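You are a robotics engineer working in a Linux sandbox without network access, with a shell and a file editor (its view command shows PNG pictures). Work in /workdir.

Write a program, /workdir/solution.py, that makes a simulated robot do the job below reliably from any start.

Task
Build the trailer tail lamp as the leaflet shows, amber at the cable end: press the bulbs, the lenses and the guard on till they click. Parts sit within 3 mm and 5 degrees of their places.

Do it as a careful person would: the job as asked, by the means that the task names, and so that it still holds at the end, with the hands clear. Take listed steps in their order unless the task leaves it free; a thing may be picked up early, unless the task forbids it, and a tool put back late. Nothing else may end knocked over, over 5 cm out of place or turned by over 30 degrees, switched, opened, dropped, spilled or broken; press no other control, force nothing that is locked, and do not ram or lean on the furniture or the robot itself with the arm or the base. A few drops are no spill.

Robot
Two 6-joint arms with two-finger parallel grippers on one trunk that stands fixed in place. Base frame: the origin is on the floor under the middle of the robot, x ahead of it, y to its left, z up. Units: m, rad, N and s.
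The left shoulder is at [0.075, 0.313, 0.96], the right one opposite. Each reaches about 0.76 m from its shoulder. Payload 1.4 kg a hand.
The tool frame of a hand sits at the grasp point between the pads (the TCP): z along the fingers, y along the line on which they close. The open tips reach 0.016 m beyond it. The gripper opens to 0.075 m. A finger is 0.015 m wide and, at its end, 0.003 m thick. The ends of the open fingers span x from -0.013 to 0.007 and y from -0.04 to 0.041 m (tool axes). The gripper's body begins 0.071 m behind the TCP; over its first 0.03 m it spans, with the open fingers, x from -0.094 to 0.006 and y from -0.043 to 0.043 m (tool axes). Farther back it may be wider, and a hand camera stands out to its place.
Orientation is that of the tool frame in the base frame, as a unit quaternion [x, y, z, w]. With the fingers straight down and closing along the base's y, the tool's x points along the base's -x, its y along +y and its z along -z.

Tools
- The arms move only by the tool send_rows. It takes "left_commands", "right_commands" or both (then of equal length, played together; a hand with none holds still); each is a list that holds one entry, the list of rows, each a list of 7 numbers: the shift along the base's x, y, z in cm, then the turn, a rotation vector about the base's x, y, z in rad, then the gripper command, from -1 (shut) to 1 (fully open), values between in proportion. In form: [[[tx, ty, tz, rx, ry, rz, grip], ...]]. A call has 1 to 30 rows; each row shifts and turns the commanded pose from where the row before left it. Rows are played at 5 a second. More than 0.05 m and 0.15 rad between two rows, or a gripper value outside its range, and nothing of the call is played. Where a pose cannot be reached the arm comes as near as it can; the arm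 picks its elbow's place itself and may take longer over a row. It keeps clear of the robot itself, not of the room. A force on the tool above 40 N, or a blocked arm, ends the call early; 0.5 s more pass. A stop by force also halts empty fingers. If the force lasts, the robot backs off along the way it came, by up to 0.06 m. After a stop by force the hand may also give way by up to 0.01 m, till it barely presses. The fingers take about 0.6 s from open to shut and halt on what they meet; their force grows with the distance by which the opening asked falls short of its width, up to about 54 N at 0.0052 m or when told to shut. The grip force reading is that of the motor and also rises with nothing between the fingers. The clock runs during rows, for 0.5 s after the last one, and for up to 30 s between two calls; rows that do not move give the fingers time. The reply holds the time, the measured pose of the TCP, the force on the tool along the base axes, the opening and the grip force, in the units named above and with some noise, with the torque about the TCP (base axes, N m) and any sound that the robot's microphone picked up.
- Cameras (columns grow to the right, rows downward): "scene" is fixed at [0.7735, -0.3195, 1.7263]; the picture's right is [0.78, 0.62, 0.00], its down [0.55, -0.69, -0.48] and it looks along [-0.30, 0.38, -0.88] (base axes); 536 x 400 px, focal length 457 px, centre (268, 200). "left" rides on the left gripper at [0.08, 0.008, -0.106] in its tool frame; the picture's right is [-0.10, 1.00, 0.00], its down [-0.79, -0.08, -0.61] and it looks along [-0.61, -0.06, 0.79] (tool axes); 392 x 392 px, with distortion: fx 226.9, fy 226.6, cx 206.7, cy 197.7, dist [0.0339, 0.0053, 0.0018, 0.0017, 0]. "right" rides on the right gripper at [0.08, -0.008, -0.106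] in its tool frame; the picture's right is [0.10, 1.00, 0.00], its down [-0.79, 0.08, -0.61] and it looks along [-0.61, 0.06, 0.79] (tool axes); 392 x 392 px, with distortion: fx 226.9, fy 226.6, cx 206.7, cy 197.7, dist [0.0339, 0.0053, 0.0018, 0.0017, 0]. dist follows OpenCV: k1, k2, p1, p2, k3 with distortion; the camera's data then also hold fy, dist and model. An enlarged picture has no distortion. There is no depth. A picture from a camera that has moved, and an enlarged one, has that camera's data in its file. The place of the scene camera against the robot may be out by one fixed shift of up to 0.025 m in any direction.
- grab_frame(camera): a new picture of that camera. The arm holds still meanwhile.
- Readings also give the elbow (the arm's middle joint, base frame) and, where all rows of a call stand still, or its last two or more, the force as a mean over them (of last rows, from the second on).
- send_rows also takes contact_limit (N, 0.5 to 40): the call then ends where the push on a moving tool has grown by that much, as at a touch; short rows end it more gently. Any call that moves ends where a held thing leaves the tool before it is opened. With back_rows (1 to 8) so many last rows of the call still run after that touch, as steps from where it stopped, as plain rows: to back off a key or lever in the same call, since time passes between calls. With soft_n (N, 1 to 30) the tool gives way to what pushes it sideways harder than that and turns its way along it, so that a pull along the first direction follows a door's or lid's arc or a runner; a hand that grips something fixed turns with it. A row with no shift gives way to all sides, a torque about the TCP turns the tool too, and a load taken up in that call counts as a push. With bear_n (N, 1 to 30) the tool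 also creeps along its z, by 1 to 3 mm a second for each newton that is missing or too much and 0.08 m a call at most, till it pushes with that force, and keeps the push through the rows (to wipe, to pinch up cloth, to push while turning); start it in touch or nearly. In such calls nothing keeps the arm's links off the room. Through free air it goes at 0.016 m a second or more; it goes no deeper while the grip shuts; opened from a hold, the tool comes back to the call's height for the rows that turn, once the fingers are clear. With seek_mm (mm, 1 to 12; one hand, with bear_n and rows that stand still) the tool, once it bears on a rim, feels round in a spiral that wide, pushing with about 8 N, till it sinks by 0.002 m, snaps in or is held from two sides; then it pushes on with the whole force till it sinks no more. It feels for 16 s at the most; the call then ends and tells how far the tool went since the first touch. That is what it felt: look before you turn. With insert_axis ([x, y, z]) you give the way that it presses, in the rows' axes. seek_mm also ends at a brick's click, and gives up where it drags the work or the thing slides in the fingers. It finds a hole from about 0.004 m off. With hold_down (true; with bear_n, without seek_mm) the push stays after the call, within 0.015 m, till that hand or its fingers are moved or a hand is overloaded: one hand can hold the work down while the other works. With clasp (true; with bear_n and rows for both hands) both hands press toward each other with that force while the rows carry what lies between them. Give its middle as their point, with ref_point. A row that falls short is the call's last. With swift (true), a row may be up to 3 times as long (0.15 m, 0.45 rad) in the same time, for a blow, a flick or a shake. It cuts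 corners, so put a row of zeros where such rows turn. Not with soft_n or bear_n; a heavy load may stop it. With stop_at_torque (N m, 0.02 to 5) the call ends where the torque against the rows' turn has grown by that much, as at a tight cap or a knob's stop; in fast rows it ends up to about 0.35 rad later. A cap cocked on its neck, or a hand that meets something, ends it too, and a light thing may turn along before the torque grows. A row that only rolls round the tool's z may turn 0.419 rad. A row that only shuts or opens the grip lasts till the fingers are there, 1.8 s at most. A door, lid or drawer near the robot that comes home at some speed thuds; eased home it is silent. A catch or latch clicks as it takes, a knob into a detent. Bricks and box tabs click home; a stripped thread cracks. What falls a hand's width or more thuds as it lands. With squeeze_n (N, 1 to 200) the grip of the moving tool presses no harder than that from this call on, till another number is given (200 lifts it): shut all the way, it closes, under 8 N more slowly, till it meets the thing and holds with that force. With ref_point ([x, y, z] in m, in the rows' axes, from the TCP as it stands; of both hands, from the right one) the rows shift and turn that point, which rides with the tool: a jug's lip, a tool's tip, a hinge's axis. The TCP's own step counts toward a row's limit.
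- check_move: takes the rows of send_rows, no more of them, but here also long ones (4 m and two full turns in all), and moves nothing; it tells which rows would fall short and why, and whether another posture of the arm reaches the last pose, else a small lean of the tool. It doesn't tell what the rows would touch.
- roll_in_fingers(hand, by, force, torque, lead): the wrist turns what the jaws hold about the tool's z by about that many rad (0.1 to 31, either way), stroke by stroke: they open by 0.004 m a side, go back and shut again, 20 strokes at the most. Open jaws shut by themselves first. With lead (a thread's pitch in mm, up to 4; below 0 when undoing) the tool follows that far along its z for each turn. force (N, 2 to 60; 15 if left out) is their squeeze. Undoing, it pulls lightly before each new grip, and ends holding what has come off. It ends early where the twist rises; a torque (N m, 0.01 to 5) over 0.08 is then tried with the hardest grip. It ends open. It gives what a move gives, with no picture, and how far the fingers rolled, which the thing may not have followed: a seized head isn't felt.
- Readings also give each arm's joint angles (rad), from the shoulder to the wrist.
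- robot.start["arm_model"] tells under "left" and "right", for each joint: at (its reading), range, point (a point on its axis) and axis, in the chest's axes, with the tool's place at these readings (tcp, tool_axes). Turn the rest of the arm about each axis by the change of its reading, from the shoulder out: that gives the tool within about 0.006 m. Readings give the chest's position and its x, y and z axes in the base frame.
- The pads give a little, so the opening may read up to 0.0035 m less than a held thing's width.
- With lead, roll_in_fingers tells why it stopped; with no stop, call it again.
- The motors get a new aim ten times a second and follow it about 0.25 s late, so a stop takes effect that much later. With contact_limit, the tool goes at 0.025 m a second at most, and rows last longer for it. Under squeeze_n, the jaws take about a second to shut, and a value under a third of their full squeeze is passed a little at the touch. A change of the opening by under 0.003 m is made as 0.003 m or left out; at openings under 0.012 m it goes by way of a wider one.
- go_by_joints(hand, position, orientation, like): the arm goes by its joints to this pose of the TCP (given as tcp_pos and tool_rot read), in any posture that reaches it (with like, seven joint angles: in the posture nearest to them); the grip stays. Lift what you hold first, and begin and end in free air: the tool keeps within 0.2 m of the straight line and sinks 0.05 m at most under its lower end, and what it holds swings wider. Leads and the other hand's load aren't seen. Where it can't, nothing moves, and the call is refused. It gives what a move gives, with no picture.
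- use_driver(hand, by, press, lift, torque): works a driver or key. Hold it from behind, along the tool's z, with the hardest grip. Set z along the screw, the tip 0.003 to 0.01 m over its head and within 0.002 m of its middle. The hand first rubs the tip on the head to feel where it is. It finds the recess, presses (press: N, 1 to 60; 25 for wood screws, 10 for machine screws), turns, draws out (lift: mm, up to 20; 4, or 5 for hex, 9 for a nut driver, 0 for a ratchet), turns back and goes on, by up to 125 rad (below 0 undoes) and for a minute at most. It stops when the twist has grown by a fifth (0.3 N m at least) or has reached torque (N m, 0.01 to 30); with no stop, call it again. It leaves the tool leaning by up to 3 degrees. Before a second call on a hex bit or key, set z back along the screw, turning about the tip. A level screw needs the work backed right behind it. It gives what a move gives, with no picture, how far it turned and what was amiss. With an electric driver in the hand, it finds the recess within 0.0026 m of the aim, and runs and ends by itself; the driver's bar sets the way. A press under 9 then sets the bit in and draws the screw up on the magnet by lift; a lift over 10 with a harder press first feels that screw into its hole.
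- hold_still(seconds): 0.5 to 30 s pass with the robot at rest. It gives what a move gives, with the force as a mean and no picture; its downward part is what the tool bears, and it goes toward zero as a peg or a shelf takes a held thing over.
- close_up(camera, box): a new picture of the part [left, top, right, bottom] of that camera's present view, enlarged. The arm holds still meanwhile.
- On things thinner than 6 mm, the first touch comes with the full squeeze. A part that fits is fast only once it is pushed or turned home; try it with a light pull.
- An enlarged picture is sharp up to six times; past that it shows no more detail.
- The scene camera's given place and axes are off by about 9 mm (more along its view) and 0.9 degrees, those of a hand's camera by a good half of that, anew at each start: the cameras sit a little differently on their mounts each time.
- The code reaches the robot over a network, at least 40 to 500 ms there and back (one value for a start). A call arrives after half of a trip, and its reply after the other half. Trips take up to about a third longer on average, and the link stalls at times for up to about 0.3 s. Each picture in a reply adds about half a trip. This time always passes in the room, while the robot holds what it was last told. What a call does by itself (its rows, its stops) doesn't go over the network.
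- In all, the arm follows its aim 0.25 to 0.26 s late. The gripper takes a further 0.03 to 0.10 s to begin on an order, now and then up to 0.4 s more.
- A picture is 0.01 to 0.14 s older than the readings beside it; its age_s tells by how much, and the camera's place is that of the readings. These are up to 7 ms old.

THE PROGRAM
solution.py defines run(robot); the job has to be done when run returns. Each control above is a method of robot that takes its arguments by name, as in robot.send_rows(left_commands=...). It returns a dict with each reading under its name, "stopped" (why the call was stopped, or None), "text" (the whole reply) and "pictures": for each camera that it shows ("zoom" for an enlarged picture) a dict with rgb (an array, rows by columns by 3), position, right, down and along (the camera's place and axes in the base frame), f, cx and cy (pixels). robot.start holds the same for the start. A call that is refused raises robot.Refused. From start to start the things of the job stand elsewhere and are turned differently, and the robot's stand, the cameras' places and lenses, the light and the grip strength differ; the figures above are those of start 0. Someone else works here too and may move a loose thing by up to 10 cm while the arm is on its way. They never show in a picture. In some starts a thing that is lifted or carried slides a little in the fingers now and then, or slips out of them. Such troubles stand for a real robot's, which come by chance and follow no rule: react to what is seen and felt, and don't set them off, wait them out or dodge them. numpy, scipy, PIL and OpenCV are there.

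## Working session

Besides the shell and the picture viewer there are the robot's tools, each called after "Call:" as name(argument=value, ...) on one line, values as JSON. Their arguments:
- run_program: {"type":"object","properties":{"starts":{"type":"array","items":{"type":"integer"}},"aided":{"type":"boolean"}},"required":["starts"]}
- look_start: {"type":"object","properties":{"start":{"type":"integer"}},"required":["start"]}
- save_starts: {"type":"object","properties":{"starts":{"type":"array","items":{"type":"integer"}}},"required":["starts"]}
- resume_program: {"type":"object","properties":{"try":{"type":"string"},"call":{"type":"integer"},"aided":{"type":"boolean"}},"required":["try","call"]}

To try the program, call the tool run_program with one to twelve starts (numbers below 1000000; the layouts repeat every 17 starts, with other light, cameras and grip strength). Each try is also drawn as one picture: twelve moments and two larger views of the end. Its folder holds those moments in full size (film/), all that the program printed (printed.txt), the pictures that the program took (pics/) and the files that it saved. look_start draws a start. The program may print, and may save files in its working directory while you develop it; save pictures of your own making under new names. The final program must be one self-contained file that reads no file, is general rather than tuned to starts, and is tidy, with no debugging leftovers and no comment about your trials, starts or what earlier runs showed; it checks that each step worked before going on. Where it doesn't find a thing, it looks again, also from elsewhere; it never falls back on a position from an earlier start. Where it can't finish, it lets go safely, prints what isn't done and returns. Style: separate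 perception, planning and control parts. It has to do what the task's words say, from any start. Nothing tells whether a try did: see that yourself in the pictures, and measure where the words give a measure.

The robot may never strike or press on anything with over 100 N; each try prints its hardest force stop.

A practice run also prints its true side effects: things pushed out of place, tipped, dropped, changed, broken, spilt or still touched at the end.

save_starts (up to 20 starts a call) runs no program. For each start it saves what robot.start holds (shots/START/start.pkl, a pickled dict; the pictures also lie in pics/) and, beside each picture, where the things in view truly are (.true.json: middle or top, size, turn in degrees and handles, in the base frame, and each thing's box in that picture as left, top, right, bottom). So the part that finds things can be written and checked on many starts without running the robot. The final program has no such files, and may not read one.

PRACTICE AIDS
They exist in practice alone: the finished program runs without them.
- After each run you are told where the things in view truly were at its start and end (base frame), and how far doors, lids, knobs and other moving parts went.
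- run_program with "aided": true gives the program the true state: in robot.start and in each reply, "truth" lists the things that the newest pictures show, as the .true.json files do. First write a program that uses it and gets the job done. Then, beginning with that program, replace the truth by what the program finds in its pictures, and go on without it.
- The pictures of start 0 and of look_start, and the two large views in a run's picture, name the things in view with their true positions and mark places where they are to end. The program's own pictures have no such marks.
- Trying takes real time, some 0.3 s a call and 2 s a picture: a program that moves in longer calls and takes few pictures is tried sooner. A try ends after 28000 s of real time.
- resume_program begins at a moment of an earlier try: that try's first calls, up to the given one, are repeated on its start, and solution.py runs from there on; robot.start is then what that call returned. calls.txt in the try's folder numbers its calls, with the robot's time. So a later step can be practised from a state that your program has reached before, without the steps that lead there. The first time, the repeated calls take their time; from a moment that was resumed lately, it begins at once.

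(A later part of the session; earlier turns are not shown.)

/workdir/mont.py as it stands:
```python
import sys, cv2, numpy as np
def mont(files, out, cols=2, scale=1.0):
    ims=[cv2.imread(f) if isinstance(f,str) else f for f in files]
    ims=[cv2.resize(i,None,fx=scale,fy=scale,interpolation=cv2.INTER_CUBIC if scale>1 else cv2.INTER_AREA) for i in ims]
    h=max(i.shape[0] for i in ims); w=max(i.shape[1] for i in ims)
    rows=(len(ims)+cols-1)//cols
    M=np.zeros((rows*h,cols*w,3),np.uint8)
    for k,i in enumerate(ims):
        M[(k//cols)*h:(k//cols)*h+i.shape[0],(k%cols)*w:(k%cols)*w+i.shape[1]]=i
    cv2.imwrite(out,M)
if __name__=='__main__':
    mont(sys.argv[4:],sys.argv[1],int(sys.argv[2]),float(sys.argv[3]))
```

```bash
cd /workdir; cat src/p3b_shapes.py src/p3c_parts.py; grep -n "def refit_housing" -A16 src/p3d_bench.py; grep -n "def move_housing" -A16 src/p3d_bench.py
```

```text
# ======================================================================================================
# Perception, 2: the shapes of the parts and of the hand
# ======================================================================================================

# Colours, as their differences in redness, blueness and brightness from the bench.
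METAL, PAPER, BLACK, ORANGE = (-0.1, 0.17, 0.0), (-0.08, 0.13, 0.05), (-0.1, 0.17, -0.25), (0.4, -0.3, -0.15)


@functools.lru_cache(maxsize=1)
def grain(size):
    """Faint noise, which keeps a blank part of a picture from matching anything."""
    return np.random.default_rng(0).normal(0, 0.02, size).astype(np.float32)


class Plan:
    """A coarse picture of a shape from above, painted from boxes: (x range, y range, colour)."""

    def __init__(self, half_size, height, step, boxes):
        self.height, self.step = height, step
        xs, ys = (np.arange(-round(half / step), round(half / step) + 1) * step for half in half_size)
        self.image = np.zeros((len(ys), len(xs), 3), np.float32)
        for box_x, box_y, colour in boxes:
            cover_x, cover_y = (np.clip(np.minimum(v - low, high - v) / step + 0.5, 0, 1)
                                for v, (low, high) in ((xs, box_x), (ys, box_y)))
            self.image += np.outer(cover_y, cover_x)[..., None] * (colour - self.image)
        self.image = cv2.GaussianBlur(self.image, (0, 0), 1.0)

    @classmethod
    def spot(cls, radius, height, colour):
        side = (-0.85 * radius, 0.85 * radius)
        return cls((1.9 * radius, 1.9 * radius), height, radius / 5, [(side, side, colour)])

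    def match(self, flat):
        return cv2.matchTemplate(flat + grain(flat.shape), self.image, cv2.TM_CCOEFF_NORMED)


class Rim:
    """A plan that is only a round edge, of any colour."""

    def __init__(self, radius, height):
        self.height, self.step = height, radius / 16
        y, x = np.mgrid[-20:21, -20:21]
        band, direction = np.exp(-0.5 * ((np.hypot(x, y) - 16) / 1.5) ** 2), np.arctan2(y, x)
        self.image = np.float32(np.dstack([np.cos(2 * direction) * band, np.sin(2 * direction) * band]) / band.sum())

    def match(self, flat):
        return cv2.matchTemplate(np.dstack(edge_maps(flat, 0.015)[2:]), self.image, cv2.TM_CCORR)


class Shape:
    """What a kind of thing looks like; outline(eye) gives its edges as seen from a place in its own frame."""
    map = "colour"          # the picture's map in which they are sought
    contrast = 0.02         # the step in that map which counts as a clear edge
    yaws = (0.0,)           # the turns at which its plans are tried
    guesses = 16            # how many of their best matches are followed up
    height_doubt = 0.003    # how far a fit may move it up or down
    rests = (pose(),)       # the poses in which it is laid out on the bench
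    falls = ()              # the ways in which it may lie after a fall, each a stack of poses
    perches = ()            # and those in which it may then stand on other things
    seat = 0.0              # the height of its origin in the housing's frame, once it is home
    in_well = ()            # the ways in which it may come to lie in a well, in the frame of its seat; upright first
    feet = ((0, 0, 0),)     # the points that go first into its seat
    least_quality = 0.6     # of a fit that counts as a find

    @property
    def points(self):
        return np.concatenate([solid.points for solid in self.bulk])

    @property
    def bulk(self):
        """The room that a hand has to keep out of."""
        return self.solids

    def edge_doubt(self, points):
        """How far a glossy surface may move the edges at these points in or out."""
        return 0.0


class Housing(Shape):
    """Its origin is on the bench under the plate's middle; x runs away from the cable."""
    name, middle, size = "housing", (0, 0, 0.02), 0.2
    WELLS, PITCH = (-0.102, -0.034, 0.034, 0.102), 0.068
    FLOOR, SOCKET_TOP, RIM = 0.020, 0.032, 0.034
    CABLE = [*itertools.product((-0.195, -0.19, -0.185), (-0.0035, -0.002, 0, 0.002, 0.0035), [0.011])]
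    SPINE = [(x, 0, 0.02) for x in np.linspace(-0.2, 0.16, 7)]
    map, contrast, least_quality = "grey", 0.03, 0.7
    yaws, rests = circle(72), (pose(), pose(rot_z(np.pi)))
    solids = ([Solid.box((-0.16, 0.16), (-0.047, 0.047), (0, 0.0195)),
               Solid.box((-0.2, -0.16), (-0.008, 0.008), (0, 0.018))]
              + [Solid.round([(0.0322, 0), (0.0322, 0.0335)], x) for x in WELLS]
              + [Solid.box((s * 0.1384, s * 0.1536), (-0.027, 0.027), (0, 0.0315)) for s in (-1, 1)])
    plans = [Plan((0.19, 0.065), 0.024, 0.004,
                  [((-0.16, 0.16), (-0.047, 0.047), BLACK)]
                  + [((x - 0.022, x + 0.022), (-0.043, -0.034), PAPER) for x in WELLS]
                  + [((x - 0.009, x + 0.009), (-0.009, 0.009), METAL) for x in WELLS])]

    def outline(self, eye):
        labels = [oblong((x - 0.022, x + 0.022), (-0.043, -0.034), 0.0201, (10, 4), -1) for x in self.WELLS]
        plate = oblong((-0.16, 0.16), (-0.047, 0.047), 0.016, (40, 10), 1)
        towards = unit(eye - plate[:, :3])
        side_on = (towards * plate[:, 6:9]).sum(1)
        plate[side_on > 0, 2] = 0.003
        plate = plate[(side_on > -0.9 * towards[:, 2]) & (side_on < 0)]
        top = oblong((-0.156, 0.156), (-0.043, 0.043), self.FLOOR, (30, 8), 1)
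        towards = unit(eye - top[:, :3])
        top = top[(towards * top[:, 6:9]).sum(1) < -1.1 * towards[:, 2]]
        low = unhidden(np.concatenate(labels + [plate, top]), self.solids[2:], eye)
        sockets = [np.r_[ring(0.011, self.SOCKET_TOP, 24, -1, x), ring(0.0078, 0.0313, 16, 1, x)] for x in self.WELLS]
        rims = [np.r_[facing(ring(0.0322, self.RIM, 28, -1, x), eye, -0.1), facing(ring(0.0287, self.RIM, 28, 1, x), eye, -0.1)]
                for x in self.WELLS]
        return np.concatenate([low] + rims + sockets)


class Block(Shape):
    """The cork block for the bulbs. Its origin is on the bench under its middle; x runs along it."""
    name, middle, size = "block", (0, 0, 0.018), 0.13
    HOLES = (-0.084, -0.028, 0.028, 0.084)
    HOLE_FLOOR, TOP = 0.005, 0.018
    yaws, guesses = circle(90)[:45], 12
    solids = [Solid.box((-0.106, 0.106), (-0.022, 0.022), (0, TOP)),
              Solid.box((-0.126, 0.126), (-0.011, 0.011), (0, 0.003)),
              Solid.box((-0.121, 0.121), (-0.005, 0.005), (0, 0.006))]
    plans = [Plan((0.135, 0.032), TOP, 0.003,
                  [((-0.126, 0.126), (-0.011, 0.011), METAL), ((-0.106, 0.106), (-0.022, 0.022), (0.04, 0, -0.06))]
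                  + [((x - 0.007, x + 0.007), (-0.007, 0.007), (0, 0.08, -0.3)) for x in HOLES])]

    def outline(self, eye):
        tabs = unhidden(oblong((-0.126, 0.126), (-0.011, 0.011), 0.002, (56, 5)), self.solids[:1], eye)
        return np.concatenate([oblong((-0.106, 0.106), (-0.022, 0.022), self.TOP, (24, 6)), tabs[np.abs(tabs[:, 0]) > 0.106]]
                              + [ring(0.0076, self.TOP, 16, 0, x) for x in self.HOLES])


class Leaflet(Shape):
    """Its origin is the middle of its face's lower edge; y runs to its back."""
    name, middle, size = "leaflet", (0, 0, 0), 0.3
    FACE = [(-0.21, 0, 0.002), (0.21, 0, 0.002), (0.21, 0.153, 0.265), (-0.21, 0.153, 0.265)]
    contrast, yaws, guesses, least_quality = 0.03, circle(90), 3, 0.7
    solids = [Solid(FACE + [(-0.21, 0.193, 0), (0.21, 0.193, 0)])]
    plans = [Plan((0.24, 0.035), 0.0, 0.005, [((-0.21, 0.21), (0, 0.035), PAPER)])]

    def outline(self, eye):
        return np.concatenate([line(self.FACE[k - 1], self.FACE[k], n) for k, n in enumerate((20, 40, 20))])


# Sections of a finger in the tool frame: z, the x of its back edge, and its thickness.
FINGER = np.array([(0.016, -0.013, 0.003), (0, -0.0215, 0.006), (-0.02, -0.037, 0.01), (-0.041, -0.054, 0.02),
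                   (-0.054, -0.096, 0.029), (-0.07, -0.096, 0.029)])
FINGER_FRONT = 0.007
PALM = Solid.box((-0.098, 0.007), (-0.047, 0.047), (-0.105, -0.064))
TRUNK = [Solid.box((-0.08, 0.16), (-0.44, 0.44), (0.8, 0.85)), Solid.box((-0.08, 0.01), (-0.035, 0.035), (0.85, 1.6)),
         *(Solid.box((x - 0.04, x + 0.04), (y - 0.04, y + 0.04), (0.85, 1.0)) for x, y, _ in ARM_FOOT.values())]


def hand_solids(width, margin=0.0015):
    """The gripper's body and its fingers, in the tool frame."""
    return [PALM] + [Solid([(x, side * (width / 2 + y), z + margin) for z, back, thick in FINGER[pair]
                            for x in (back, FINGER_FRONT + margin) for y in (-margin, thick + margin)])
                     for side in (-1, 1) for pair in ([0, 2], [2, 3], [3, 4, 5])]


def arm_solids(model, q):
    """An arm's links, the motor that stands out from its wrist, and its hand, roughly."""
    joints, axes, tcp = skeleton(model.side, q + model.offsets(q))
    hand = apply(tcp, [(-0.03, 0, -0.06), (0.06, 0, -0.11), (0, 0, -0.02)])
    ends = apply(model.foot, np.array([*joints[1:5], joints[4] - 0.06 * axes[4], joints[4], *hand]))
    return [Solid(np.r_[a + 0.05 * CORNERS, b + 0.05 * CORNERS]) for a, b in zip(ends, ends[1:])]


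def lying(height, tilt, count):
    """The poses of a round part on its side, with its origin at this height."""
    return pose(rot_z(circle(count)) @ rot_y(-tilt), UP * height)


def upside_down(height):
    return pose(rot_y(np.pi), [UP * height])


def leaning(degrees, out, up, count):
    """The poses of a round part that leans any way, with its origin so far out that way and so far up."""
    return pose(rot_z(circle(count))) @ pose(rot_y(np.radians(degrees)), (out, 0, up))


def tumbled(middle, heights):
    """For each height of its middle, the poses of a round part that is any way up."""
    turns = np.concatenate([leaning(lean, 0, 0, 1 + int(19 * np.sin(np.radians(lean)))) for lean in range(0, 181, 18)])
    return [pose(at=UP * height) @ turns @ pose(at=np.negative(middle)) for height in heights]


class Reflector(Shape):
    """Its origin is in the middle of its foot."""
    name, middle, size = "reflector", (0, 0, 0.011), 0.026
    RADIUS, HEIGHT = 0.023, 0.022
    seat, least_quality = 0.018, 0.5
    solids = [Solid.round([(RADIUS, 0), (RADIUS, HEIGHT)])]
    plans = [Rim(0.022, HEIGHT), Plan.spot(RADIUS, 0.016, METAL)]
    falls = (upside_down(HEIGHT), lying(RADIUS, np.pi / 2, 24))
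    in_well, perches = (leaning(0, 0, 0, 1),), tumbled(middle, (0.028, 0.048))

    def outline(self, eye):
        hole, rim, foot = ring(0.0114, 0.001, 24), ring(self.RADIUS, self.HEIGHT, 48), ring(self.RADIUS, 0, 32)
        sides = silhouette([(self.RADIUS, 0), (self.RADIUS, self.HEIGHT)], eye, 0.002)
        sides = sides[(np.abs(sides[:, 5]) > 0.9) & (abs(unit(eye)[2]) < 0.55)]
        if eye[2] < 0:
            return np.r_[foot, hole, facing(rim, eye), sides]
        if eye[2] < self.HEIGHT + 0.003:
            return np.r_[facing(foot, eye), facing(rim, eye), sides]
        through = hole[:, :3] + (eye - hole[:, :3]) * self.HEIGHT / eye[2]
        return np.r_[rim, ring(0.0211, self.HEIGHT, 48), facing(foot, eye), hole[np.hypot(*through.T[:2]) < 0.02], sides]


class Lens(Shape):
    """Its origin is in the middle of its foot."""
    name, middle, size = "lens", (0, 0, 0.023), 0.036
    RADIUS, HEIGHT = 0.028, 0.046
    PROFILE = [(0.028, 0), (0.028, 0.0296), (0.0269, 0.0344), (0.0238, 0.0402), (0.0179, 0.046)]
    seat, contrast = 0.022, 0.015
    solids = [Solid.round(PROFILE)]
    plans = [Plan.spot(0.03, 0.024, colour) for colour in (ORANGE, PAPER)]
    # On its top, its side or its shoulder.
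    falls = (upside_down(HEIGHT), lying(RADIUS, np.pi / 2, 24), lying(0.0374, np.radians(111), 24))
    in_well, perches = (leaning(0, 0, 0.003, 1),), tumbled(middle, (0.04, 0.064))

    def outline(self, eye):
        end = ring(*self.PROFILE[-1], 32) if eye[2] > self.HEIGHT else facing(ring(*self.PROFILE[0], 32), eye)
        mouth = [ring(0.0254, 0, 40)] * int(unit(eye)[2] < -0.3)
        return np.concatenate([silhouette(self.PROFILE, eye, 0.002), end, *mouth])

    def edge_doubt(self, points):
        return 0.0003


class Bulb(Shape):
    """Its origin is in the middle of its globe; z runs from the cap to the crown."""
    name, middle, size = "bulb", (0, 0, 0), 0.029
    RADIUS, FOOT, NECK, LEAN = 0.012, -0.028, -0.0108, np.radians(79)
    CAP = [(0.0035, FOOT), (0.00725, -0.0249), (0.00725, NECK)]
    GLOBE = [(0.00725, NECK), (0.0114, -0.0032), (0.012, 0.001), (0.0112, 0.0063), (0.008, 0.0103), (0.004, 0.012)]
    seat, height_doubt, least_quality, feet = 0.046, 0.0005, 0.62, ((0, 0, FOOT),)
    solids = [Solid.round(CAP), Solid.round(GLOBE)]
    plans = [Plan.spot(0.012, 0.021, colour) for colour in (ORANGE, PAPER)]
    rests = (pose(at=UP * (Block.HOLE_FLOOR - FOOT)), *lying(RADIUS, LEAN, 24))
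    # With the cap up on an edge, or standing on its crown.
    falls = (lying(RADIUS, np.radians(112), 24), lying(RADIUS, np.radians(135), 24), upside_down(RADIUS))
    in_well = (leaning(0, 0, 0.0025, 1), leaning(20, 0.007, 0.003, 16), leaning(38, 0.012, 0.003, 16),
               leaning(62, 0.012, 0.002, 24), leaning(80, 0.008, -0.001, 24), leaning(105, 0.003, -0.002, 24))
    perches = (lying(RADIUS + 0.019, LEAN, 24), lying(RADIUS + 0.019, np.radians(112), 24))

    def outline(self, eye):
        """The cap is also seen through the glass."""
        globe, collar = silhouette(self.GLOBE, eye, 0.001), facing(ring(*self.CAP[-1], 32), eye, 0.3)
        return np.r_[unhidden(globe[globe[:, 2] > self.NECK + 0.001], self.solids[:1], eye),
                     silhouette(self.CAP, eye, 0.0008), unhidden(collar, self.solids[1:], eye)]

    def edge_doubt(self, points):
        return 0.0004 * (points[:, 2] > self.NECK + 0.0005)


class Guard(Shape):
    """Its origin is on the bench under its middle; x runs along it."""
    name, middle, size = "guard", (0, 0, 0.057), 0.16
    HEIGHT, UNDERSIDE, END, CHAMFER = 0.062, 0.0522, 0.146, 0.0008
    feet = ((-END, 0, 0), (END, 0, 0))
    seat, yaws, guesses, least_quality = 0.018, circle(120)[:60], 4, 0.66
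    perches = [pose(rot_z(np.linspace(-0.12, 0.12, 9)) @ rot_y(pitch), UP * height)
               for height, pitch in ((0.016, 0), (0.03, 0), (0.01, -0.065), (0.01, 0.065), (0.016, -0.11), (0.016, 0.11))]
    solids = ([Solid.box((x - 0.0025, x + 0.0025), (-0.022, 0.022), (0, 0.062)) for x in (-0.146, 0.146)]
              + [Solid.box((-0.146, 0.146), (s * 0.019, s * 0.022), (0.054, 0.062)) for s in (-1, 1)]
              + [Solid.box((x - 0.003, x + 0.003), (-0.019, 0.019), (0.054, 0.062)) for x in (-0.068, 0, 0.068)])
    bulk = [Solid.box((x, x + 0.033), (-0.022, 0.022), (0, 0.062)) for x in np.linspace(-0.1485, 0.1155, 9)]
    plans = [Plan((0.16, 0.036), HEIGHT - 0.003, 0.0025,
                  [((-0.146, 0.146), (y - 0.002, y + 0.002), METAL) for y in (-0.0205, 0.0205)]
                  + [((x - 0.003, x + 0.003), (-0.022, 0.022), METAL) for x in (-0.146, -0.068, 0, 0.068, 0.146)])]
    RAIL_PLAN = Plan((0.17, 0.025), HEIGHT - 0.003, 0.0025, [((-0.146, 0.146), (-0.005, 0.005), METAL)])

    def bar_edges(self, middle, half, eye_across, eye_height):
        """Where a bar shows edges, across it and in height: at both sides of its top, and below if it is seen askew."""
        both = self.HEIGHT + self.UNDERSIDE
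        if eye_height < both / 2:
            return [(across, both - z) for across, z in self.bar_edges(middle, half, eye_across, both - eye_height)]
        side, slant = np.copysign(1, eye_across - middle), abs(eye_across - middle) / max(eye_height - self.HEIGHT, 1e-6)
        inset, drop = (self.CHAMFER, 0) if slant > 1 else (0, self.CHAMFER)
        edges = [(middle + side * half, self.HEIGHT - self.CHAMFER), (middle - side * (half - inset), self.HEIGHT - drop)]
        return edges + [(middle + side * (half - inset), self.UNDERSIDE + drop)] * int(slant > 0.25)

    def outline(self, eye):
        edges = [line((-0.143, y, z), (0.143, y, z), 30)
                 for middle in (-0.0205, 0.0205) for y, z in self.bar_edges(middle, 0.0016, *eye[1:])]
        edges += [line((x, -0.019, z), (x, 0.019, z), 8)
                  for middle in (-0.068, 0, 0.068) for x, z in self.bar_edges(middle, 0.003, *eye[::2])]
        for middle in (-self.END, self.END):
            near = middle + 0.0026 * np.sign(eye[0] - middle)
            edges += [line((x, -0.022, z), (x, 0.022, z), 8) for x, z in self.bar_edges(middle, 0.003, *eye[::2]) if z > 0.06]
            edges += [line((near, y, 0), (near, y, self.UNDERSIDE), 12) for y in (-0.022, 0.022)]
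            edges.append(line((near, -0.022, 0), (near, 0.022, 0), 12))
            if abs(eye[1]) > 2 * abs(eye[2]):
                edges.append(line(*((2 * middle - near, np.copysign(0.022, eye[1]), z) for z in (0, self.UNDERSIDE)), 12))
        return unhidden(np.concatenate(edges), self.solids, eye)


HOUSING, BLOCK, LEAFLET = Housing(), Block(), Leaflet()
REFLECTOR, LENS, BULB, GUARD = Reflector(), Lens(), Bulb(), Guard()

340:    def refit_housing(self, view, solids):
341-        """The housing's fit close to where it is known to be, behind these and the known solids."""
342-        return best_fit(view, HOUSING, [self.housing.pose], 0.012, [0.005] * 3 + [0.02] * 3, solids + self.solids(but=[self.housing]))
343-
344-    def rests_at(self, view, shape, guess, height):
345-        """The ways in which a shape may lie where its plan was matched: stacks of poses, each with its odds."""
346-        if len(shape.yaws) > 1:
347-            poses = guess @ pose(rot_z(np.linspace(-0.02, 0.02, 9) / shape.size))
348-        else:
349-            poses = under_sight(view, shape, guess, height, shape.rests)
350-        if shape is BULB:
351-            x, y, _ = apply(inverse(self.stock(BLOCK)[0].pose), poses[0, :3, 3])
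352-            poses = poses[:1] if np.hypot(np.subtract(Block.HOLES, x), y).min() < 0.009 else poses[1:]
353-        if not self.is_lost(shape):
354-            return [(poses, 1)]
355-        ways = [(way, min(0.92, 0.76 + 0.04 * self.searches)) for way in shape.falls]
356-        below = apply(guess, np.linspace(shape.feet[0], shape.feet[-1], 9))
225:    def move_housing(self, m):
226-        self.housing = Thing(HOUSING, on_bench(*m[:2, 3], heading(m[:3, 0])))
227-        for part, seat in self.fitted:
228-            part.pose = self.housing.pose @ seat
229-
230-    def lose(self, part, refuted=False):
231-        """Notes that a part has to be found anew. If a bulb was mistaken, so may the block have been."""
232-        self.loose = [thing for thing in self.loose if thing is not part]
233-        self.searches = 0
234-        if refuted:
235-            self.phantoms.append(part)
236-            self.doubt(self.stock(BLOCK) if part.shape is BULB else [])
237-        if part.quality >= SURE or not refuted:
238-            self.lost.append(part)
239-            self.looks[:] = 0
240-
241-    def doubt(self, things):
```

```bash
cd /workdir/dev; export OMP_NUM_THREADS=1; sed -n 1,80p trace.py | cut -c1-260; cat lib.py | head -30 | cut -c1-200
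```

```text
# ---------------------------------------------------------------- development tracing
import pickle as _pickle, time as _time
np.set_printoptions(precision=3, suppress=True, linewidth=200)
_LOG = []; _S = {}; _T0 = _time.time()
class _Budget(Exception): pass
def _mm(v): return np.round(np.asarray(v, float) * 1000, 1)
def _say(*a):
    open('trace.txt', 'a').write('%4d ' % _S['robot'].n + ' '.join(map(str, a)) + '\n')
class _Spy:
    def __init__(s, r): s.r = r; s.start = r.start; s.Refused = r.Refused; s.n = 0; s.truth = r.start.get('truth'); s.last = r.start
    def __getattr__(s, name):
        f = getattr(s.r, name)
        def call(**kw):
            if s.n > 2600 or _time.time() - _T0 > 9000: raise _Budget()
            r = f(**kw); s.n += 1; s.last = r if 'time_s' in r else s.last
            if 'truth' in r: s.truth = r['truth']
            odd = [l[:260] for l in r['text'].splitlines() if not l.startswith(('left_', 'right_', 'chest', 'time_s', 'truth', 'stops so far', 'right joints allow', 'left joints allow')) and l.strip()]
            if odd and (name == 'send_rows' or 'heard' in r): _say('      TEXT', odd[:4])
            return r
        return call
def _wrap(cls, name, before=None, after=None):
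    f = getattr(cls, name)
    def g(*a, **k):
        if before: before(*a, **k)
        r = f(*a, **k)
        if after: after(r, *a, **k)
        return r
    setattr(cls, name, g)
def _desc(mv):
    return mv and '%s cost %.1f tilt %d az %d at %s w %.0f' % (mv.side, mv.cost, np.degrees(np.arcsin(-mv.tcp[2, 0])), np.degrees(heading(-mv.tcp[:3, 0])), _mm(mv.part[:3, 3]).round(), mv.hold.width * 1000)
def _things(b): return ' '.join('%s%s%.2f(%d,%d)' % (t.shape.name[:3], t.colour[:1], t.quality, *(t.pose[:2, 3] * 1000)) for t in b.loose)
_best_fit = best_fit
def best_fit(view, shape, starts, reach, spread, solids=(), finest=0.001, favour=0.0, jaws=None):
    fit = _best_fit(view, shape, starts, reach, spread, solids, finest, favour, jaws)
    if not view.arm and not _S.get('quiet'):
        _say('    scene guard %.2f' % fit.support, _mm(fit.pose[:3, 3] - starts[1][:3, 3]))
        _LOG.append(dict(call=_S['robot'].n, cam='scene', eye=view.pose, shape='guard', starts=starts, fit=fit.pose, support=fit.support, blinds=[], held=False, things=[(t.shape.name, t.pose) for t in _S['scout'].bench.things()], robot=[(s.points, s.planes) fo
    elif not _S.get('quiet'):
        m = starts[len(starts) // 2]
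        _say('    fit', shape.name, 'sup %.2f q %.2f' % (fit.support, fit.quality), _mm(fit.pose[:3, 3] - m[:3, 3]), _mm(rot_log(fit.pose[:3, :3] @ m[:3, :3].T)).round(), 'creep %.1f' % (1000 * gap(view.given, forward(view.arm.side, _S['scout'].arms[view.arm.s
        _LOG.append(dict(call=_S['robot'].n, cam=view.arm.side, eye=view.pose, q=view.q, shape=shape.name, starts=starts, reach=reach, spread=spread, finest=finest, favour=favour, fit=fit.pose, support=fit.support, quality=fit.quality,
                         blinds=[(s.points, s.planes) for s in view.blinds], things=[(t.shape.name, t.pose) for t in _S['scout'].bench.things()], truth=_S['robot'].truth,
                         held=_S['scout'].arms[view.arm.side].load is not None, tcp=_S['scout'].arms[view.arm.side].tcp))
    return fit
def _quiet(f):
    def g(*a, **k):
        _S['quiet'] = 1; t = _time.process_time()
        try: return f(*a, **k)
        finally: _S['quiet'] = 0; _S['cpu'] = _time.process_time() - t
    return g
_find_housing = _quiet(find_housing); Bench.search = _quiet(Bench.search)
def find_housing(view, *a):
    fit = _find_housing(view, *a)
    _say('  find_housing', fit and ('%.2f' % fit.quality, _mm(fit.pose[:3, 3]), round(np.degrees(heading(fit.pose[:3, 0])), 1)), 'cpu %.0f' % _S['cpu'])
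    return fit
def _searched(r, b, view, centre, radius, solids):
    _say('  search', _mm(centre).round(), _things(b), '| miss', [a.name + c for a, c in b.missing()], 'cpu %.0f' % _S['cpu'])
    _LOG.append(dict(call=_S['robot'].n, search=centre, cam=view.arm.side if view.arm else 'scene', eye=view.pose, blinds=[(s.points, s.planes) for s in view.blinds], things=[(t.shape.name, t.pose) for t in b.things()], truth=_S['robot'].truth))
_wrap(Bench, 'search', after=_searched)
_wrap(Scout, 'calibrate', lambda s, a: _say('CALIBRATE', a.side), lambda r, s, a: _say('  model', a.model.agreeing(), len(a.model.sightings), _mm(a.model.x).round()))
_wrap(Scout, 'look_in_hand', after=lambda r, s, a: _say('    in hand', _mm(untwist(inverse(a.load.hold.tcp) @ a.load.tcp))))
_wrap(Fitter, 'fit', lambda s, shape, c, x: _say('=== FIT', shape.name, c, x, 't=%d' % _S['robot'].last['time_s']))
_wrap(Fitter, 'recover', lambda s, e: _say('!!! SETBACK', e))
_wrap(Bench, 'lose', lambda s, p, refuted=False: _say('!!! LOST', p.shape.name, _mm(p.pose[:3, 3])))
_wrap(Fitter, 'take_back', lambda s, m: _say('!!! TAKE BACK'))
_wrap(Fitter, 'inspect', after=lambda r, s, seat: _say('  inspect', r))
_wrap(Planner, 'fetch', after=lambda r, *a: _say(' FETCH', r and _desc(r[1])))
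_wrap(Planner, 'drag', after=lambda r, *a: _say(' DRAG', r and (_desc(r[1]), _mm(r[2]))))
_wrap(Planner, 'clear_away', after=lambda r, *a: _say(' CLEAR', r and (r[0].shape.name, _desc(r[1]))))
_wrap(Planner, 'put', after=lambda r, *a: _say(' PUT', _desc(r)))
_wrap(Planner, 'lay_down', after=lambda r, *a: _say(' LAY', _desc(r)))
_wrap(Planner, 'set_aside', after=lambda r, *a: _say(' ASIDE', _desc(r)))
_wrap(Planner, 'press', after=lambda r, *a: _say(' PRESS', _desc(r)))
_wrap(Arm, 'shut', after=lambda r, a, s: _say('    shut', _mm(a.width)))
def _missed(r, a, tcp, points): _S.setdefault('miss', []).append('%.1f/%.1f' % (r[0] * 1000, r[1] * 1000) + ('(%.0f,%.0f,%.0fN)' % tuple(a.force) if np.linalg.norm(a.force) > 6 else ''))
_wrap(Arm, 'miss', after=_missed)
_say0 = _say
def _say(*a):
import glob,pickle,sys,os,time
for _f in sorted(glob.glob('/workdir/src/p*.py')): exec(compile(open(_f).read(),_f,'exec'))
np.set_printoptions(precision=4,suppress=True,linewidth=170)
def thing(truth,name): return [t for t in truth if name in t['name']]
def true_housing(truth):
    h=thing(truth,'housing')[0];return on_bench(*h['centre'][:2],np.radians(h['yaw']))@pose(at=[.02,0,0])
def draw(view,shape,m,k=2,col=(0,255,0),im=None,solids=()):
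    if im is None: im=cv2.resize((255*(view.rgb[...,::-1]/255.)**.8).astype(np.uint8),None,fx=k,fy=k,interpolation=cv2.INTER_CUBIC)
    if shape is not None:
        for u in outline_in(view,shape,m,solids)[1]: cv2.circle(im,tuple(np.round(((u+.5)*k-.5)*16).astype(int)),14,col,-1,cv2.LINE_AA,4)
    return im
sys.path.insert(0,'/workdir')
from mont import mont
def load(run): return pickle.load(open(f'/workdir/runs/{run}/log.pkl','rb'))
def view_of(e):
    if e['cam']=='scene': return View(e['pic'])
    M=ArmModel(e['cam'],e['mount']);M.adopt(e['x'])
    return View(e['pic'],M,e['q'],[s.placed(inverse(M.mount)) for s in hand_solids(e['width'],.002)])
def nearest(truth,name,p): return min(thing(truth,name),key=lambda t:np.linalg.norm(np.array(t['centre'])-p))
def lying_bulb(c,az,tilt=np.radians(79)):
    "globe centre pose for a bulb with middle c whose cap points to az"
    R=rot_z(az)@rot_y(-tilt);return pose(R,np.array(c)+R[:,2]*.008)
def top_view(v,m,xs,ys,z,k=2000,gam=.7):
    X,Y=np.meshgrid(np.arange(*xs,1/k),np.arange(*ys,1/k));px=v.project(apply(m,np.stack([X,Y,z+0*X],-1))).astype(np.float32)
    im=cv2.remap(v.rgb[...,::-1].copy(),px[...,0],px[...,1],cv2.INTER_CUBIC);im=(255*(im/255.)**gam).astype(np.uint8)
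    for x in np.arange(np.ceil(xs[0]*50),xs[1]*50)/50:
        for y in np.arange(np.ceil(ys[0]*50),ys[1]*50)/50: cv2.circle(im,(int((x-xs[0])*k),int((y-ys[0])*k)),1,(0,255,0) if abs(x)>1e-6 and abs(y)>1e-6 else (0,0,255),-1)
    return im
def survey_data(s):
    f=glob.glob(f'/workdir/runs/01[56]_start{s}/log.pkl')[0];d=pickle.load(open(f,'rb'))
```

```bash
cd /workdir; cat src/p5a_arm.py src/p6_job.py
```

```text
# ======================================================================================================
# Control, 1: one arm
# ======================================================================================================

FINGERTIPS = [(0, 0, FINGER[0, 0])]


class Setback(Exception):
    """A step did not work; it may be tried again."""


class Blocked(Setback):
    """The hand has come down on something that was not known to be there."""


@dataclass
class Load:
    part: Thing
    hold: Hold          # as the planner takes it to be
    tcp: np.ndarray     # in the part's frame, as last seen
    firm: bool          # whether the hold is good enough to fit the part
    measured: bool = False  # whether it has been seen since it last touched anything
    refusals: int = 0   # how often it would not go in, held like this


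def mosaic(robot, camera, count):
    """A camera's whole view, put together from count x count enlarged parts."""
    size = np.array(robot.start["pictures"][camera]["rgb"].shape[1::-1])
    tile = size / count + 2
    corners = [np.array(cell) / (count - 1) * (size - tile) for cell in itertools.product(range(count), repeat=2)]
    boxes = [[int(round(v)) for v in (*corner, *corner + tile)] for corner in corners]
    return stitch([robot.close_up(camera=camera, box=box)["pictures"]["zoom"] for box in boxes])


def close_up(robot, camera, whole, centre, radius):
    """An enlarged picture of a ball about centre; whole is the camera's present view, or one taken from the same place."""
    half = np.clip(radius * whole.scale(centre), whole.size[1] / 12, whole.size[1] / 2)
    middle = np.clip(whole.project(centre), half, whole.size - half)
    return robot.close_up(camera=camera, box=[int(round(v)) for v in (*middle - half, *middle + half)])["pictures"]["zoom"]


class Arm:
    """Moves one arm to true poses, closing the loop on its readings, and takes its pictures."""
    # The joints come to rest where expected only if each has just moved one way, against its friction and its play.
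    RUN_UP = 0.026      # the way down that does this for the joints that bear the weight
    SWAY = np.array([0.02, 0, 0, 0, 0.03, 0.03])     # the turns that do it for the others
    STIFFNESS = np.array([80, 80, 80, 15, 10, 10])  # of the joints, in N m per rad
    HARDEST_PUSH = 35.0

    def __init__(self, robot, side):
        self.robot, self.side = robot, side
        self.lag = np.zeros(6)      # how far the joints stay short of their command on the way down
        self.load, self.grip, self.clicks = None, 1.0, 0
        self.read(robot.start)
        self.command = forward(side, self.q)
        self.model = ArmModel(side, inverse(self.command) @ given_pose(robot.start["pictures"][side]))

    def read(self, reply):
        """Takes in a reply's readings; the joint angles are refined by the finer reading of the TCP."""
        azimuth, shoulder, _, elbow, pitch, yaw, roll = reply[self.side + "_joint angles"]
        mirror = -1 if self.side == "left" else 1
        q = np.array([mirror * azimuth, shoulder, elbow, pitch, -mirror * (np.pi / 2 - yaw), mirror * roll])
        points, axes, tcp = skeleton(self.side, q)
        jacobian = np.r_[np.cross(axes, tcp[:3, 3] - points).T / 0.0001, axes.T / 0.0008, np.eye(6) / 0.0007]
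        turn = Rotation.from_quat(reply[self.side + "_tool_rot"]).as_matrix() @ tcp[:3, :3].T
        error = np.r_[(reply[self.side + "_tcp_pos"] - tcp[:3, 3]) / 0.0001, rot_log(turn) / 0.0008, np.zeros(6)]
        self.q, self.width = q + np.linalg.lstsq(jacobian, error, rcond=None)[0], reply[self.side + "_width"]
        self.force = np.array(reply[self.side + "_contact_force"])
        self.clicks += any(word in str(reply.get("heard")) for word in ("snap", "click"))

    @property
    def tcp(self):
        return self.model.tcp(self.q)

    @property
    def load_points(self):
        return apply(inverse(self.load.tcp), self.load.part.shape.points) if self.load else NO_LOAD

    def send(self, poses, **options):
        """Plays commanded poses, given in the frame of the readings. The rows are rounded as the robot rounds them."""
        rows, last = [], self.command
        for m in poses:
            for parts in range(int(np.divide(gap(m, last), (0.045, 0.14)).max()) + 1, 0, -1):
                shift, turn = np.round(np.divide([m[:3, 3] - last[:3, 3], rot_log(m[:3, :3] @ last[:3, :3].T)], parts), 4)
                last = pose(rot_exp(turn) @ last[:3, :3], last[:3, 3] + shift)
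                rows.append(([float(v) for v in (*shift * 100, *turn, self.grip)], last))
        for first in range(0, len(rows), 30):
            batch = rows[first:first + 30]
            reply = self.robot.send_rows(**{self.side + "_commands": [[row for row, _ in batch]]}, **options)
            self.read(reply)
            if reply["stopped"] or "out of reach" in reply["text"]:
                self.command = forward(self.side, self.q)
                raise Setback(f"the {self.side} arm was stopped: {reply['stopped'] or 'out of reach'}")
            self.command = batch[-1][1]

    def drive(self, postures):
        """Goes through postures, a row for each, and gives the arm time to come to rest."""
        if not np.isfinite(postures).all():
            raise Setback(f"the {self.side} arm does not reach that far")
        poses = forward(self.side, np.clip(postures, JOINT_LOW + 0.002, JOINT_HIGH - 0.002))
        self.send([*poses, *[poses[-1]] * 3])

    def follow(self, waypoints):
        """Goes through joint waypoints, easing in and out."""
        corners = np.array([self.q, *waypoints])
        lengths = np.r_[0, np.cumsum(joint_distance(corners[1:], corners[:-1]) + 1e-6)]
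        t = np.linspace(0, 1, int(lengths[-1] / 0.1) + 3)[1:]
        marks = lengths[-1] * (0.5 * t + 0.25 * (1 - np.cos(np.pi * t)))
        path = np.array([np.interp(marks, lengths, joint) for joint in corners.T]).T
        self.drive(np.r_[path + np.outer(1 - t, self.lag) + np.outer(t, self.SWAY),
                         corners[-1] + np.outer((1, 0.7, 0.4, 0.15, 0), self.SWAY)])
        self.lag = np.clip(corners[-1] - self.q, -0.06, 0.06)

    def glide(self, tcp, *heights, step=0.004):
        """Goes from height to height on the way up from a working pose."""
        marks = [np.linspace(a, b, int(abs(b - a) / step) + 2)[1:] for a, b in zip(heights, heights[1:])]
        self.drive(self.model.joints(lifted(self.model, tcp, np.concatenate([heights[:1], *marks]))) + self.lag)

    def slide(self, start, end):
        """Goes straight from one pose to another that is turned alike."""
        self.drive(self.model.joints(np.linspace(start, end, 12)) + self.lag)

    def miss(self, tcp, points):
        """How far points that ride with the hand are from where they would be at this pose: sideways, and above."""
        errors = apply(self.tcp, points) - apply(tcp, points)
        return np.hypot(*errors.T[:2]).max(), errors[:, 2].mean()

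    def settle(self, tcp, height, points, tolerance):
        """Comes down to a height above a working pose, again and again, till the points are in their places."""
        goal = lifted(self.model, tcp, height)
        way = self.model.joints(lifted(self.model, tcp, height + self.RUN_UP * np.r_[0.5, 1, np.linspace(1, 0, 8)]))
        reach = flat_distance(goal[:3, 3], ARM_FOOT[self.side])
        way = way[-1] + (way - way[-1]) * np.interp(reach, (0.42, 0.6), (1, 2))     # friction grows with the load
        sway = np.where(way[1] - way[-1] < -0.005, -self.SWAY, self.SWAY)
        sway[1] = min(0, way[-1, 1] - way[1, 1] - 0.05)     # near full stretch the shoulder hardly turns on the way down
        way += np.outer((0.5, 1, 1, 0.75, 0.5, 0.25, 0, 0, 0, 0), sway)
        lag, before = self.lag, np.inf
        for attempt, gain in enumerate((1.0, 0.7, 0.6, 0.5, 0.5, 0.5, 0.5, 0.5, 0.5, 0.5)):
            self.drive(way + self.lag)
            sideways, above = self.miss(goal, points)
            if max(sideways, abs(above) / 3) < tolerance * max(1, attempt / 3):
                return
            if above > max(0.006, 0.7 * before) and self.force[2] > 8:
                self.lag = lag
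                self.glide(tcp, height, RISE)
                raise Blocked(f"something is in the way of the {self.side} hand")
            self.lag, before = np.clip(self.lag - gain * (self.q - way[-1]), -0.1, 0.1), abs(above)
        raise Setback(f"the {self.side} hand does not come to rest where it should")

    def lower(self, tcp, start, end, points, drift=np.inf):
        """Goes down from one height to another, and on till the points are there, are borne, or drift off sideways."""
        self.glide(tcp, start, end, step=0.003)
        goal, depth = lifted(self.model, tcp, end), end
        for _ in range(3):
            sideways, above = self.miss(goal, points)
            if not 0.001 < above < 0.016 or sideways > drift or depth < end - 0.008:
                break
            self.glide(tcp, depth, depth - min(above, 0.005), step=0.002)
            depth -= min(above, 0.005)
        return self.miss(goal, points)

    def shares(self, point):
        """How far each joint has to be sent beyond its place for each newton with which a point of the hand is to push.

        A command that just went deeper would also push sideways.
        """
        joints, axes, read = skeleton(self.side, self.q)
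        return np.cross(axes, apply(read, point) - joints) / self.STIFFNESS[:, None]

    def drag(self, tcp, shift):
        """Bears lightly on what is under the fingertips, and goes by shift."""
        way = self.model.joints(shifted(tcp, np.outer(np.r_[0, 0, 0, np.linspace(0, 1, 8)], shift)))
        self.drive(way + self.lag - self.shares(FINGERTIPS[0]) @ (3 * UP))

    def push(self, tcp, point):
        """Pushes straight down with a point that rides with the hand, ever harder till there is a click; then eases off."""
        start, clicks, force, shares = backward(self.side, self.command), self.clicks, np.zeros(3), self.shares(point)
        while self.clicks == clicks and np.linalg.norm(self.force) < self.HARDEST_PUSH and force[2] > -40:
            drift = apply(self.tcp, point) - apply(tcp, point)
            if drift[2] < -0.012 or np.hypot(*drift[:2]) > 0.007:
                break
            force -= np.r_[np.clip(400 * drift[:2], -1, 1), 2.5]
            self.drive([start + shares @ force])
        self.drive(start + np.outer(np.linspace(1, 0, 6), shares @ force))

    def relax(self):
        """Takes the command back to where the arm is."""
        self.drive([self.q + self.lag])

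    def open(self, width):
        self.grip = float(np.clip(2 * width / FULL_OPENING - 1, -1, 1))
        self.send([self.command])

    def shut(self, squeeze):
        self.grip = -1.0
        self.send([self.command], squeeze_n=squeeze)

    def as_view(self, picture):
        blinds = [solid.placed(inverse(self.model.mount)) for solid in hand_solids(self.width)]
        return View(picture, self.model, self.q, blinds)

    def view(self):
        return self.as_view(self.robot.grab_frame(camera=self.side)["pictures"][self.side])

    def fine_view(self):
        return self.as_view(mosaic(self.robot, self.side, 2))

    def close_view(self, centre, radius):
        whole = self.as_view(self.robot.start["pictures"][self.side])
        if radius * whole.scale(centre) > whole.size[1] / 2:
            return self.fine_view()
        return self.as_view(close_up(self.robot, self.side, whole, centre, radius))


# ======================================================================================================
# The job
# ======================================================================================================

# The leaflet's steps, each with its parts' colours and places from the cable end on.
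STEPS = [(REFLECTOR, [("", x) for x in Housing.WELLS]),
         (BULB, list(zip(("amber", "clear", "clear", "clear"), Housing.WELLS))),
         (LENS, list(zip(("amber", "red", "red", "clear"), Housing.WELLS))),
         (GUARD, [("", 0.0)])]


def persist(step, tries=3):
    """Takes a step till it meets no setback; tells whether it came to that."""
    for _ in range(tries):
        try:
            step()
            return True
        except Setback as setback:
            print("Setback:", setback)
    return False


def run(robot):
    scout = Scout(robot)
    fitter = Fitter(scout)
    to_do = [(shape, colour, x) for shape, parts in STEPS for colour, x in parts]
    if persist(scout.survey):
        for arm in sorted(scout.arms.values(), key=lambda arm: flat_distance(ARM_FOOT[arm.side], scout.bench.housing.middle)):
            persist(lambda: scout.calibrate(arm), tries=2)
        persist(lambda: scout.hunt([shape for shape, _ in STOCK]))
        while to_do and fitter.fit(*to_do[0]):
            to_do.pop(0)
    persist(fitter.finish)
    if to_do:
        print("Not done:", ", ".join(f"{colour} {shape.name}".strip() for shape, colour, _ in to_do))
    else:
        print("The lamp is built.")
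```

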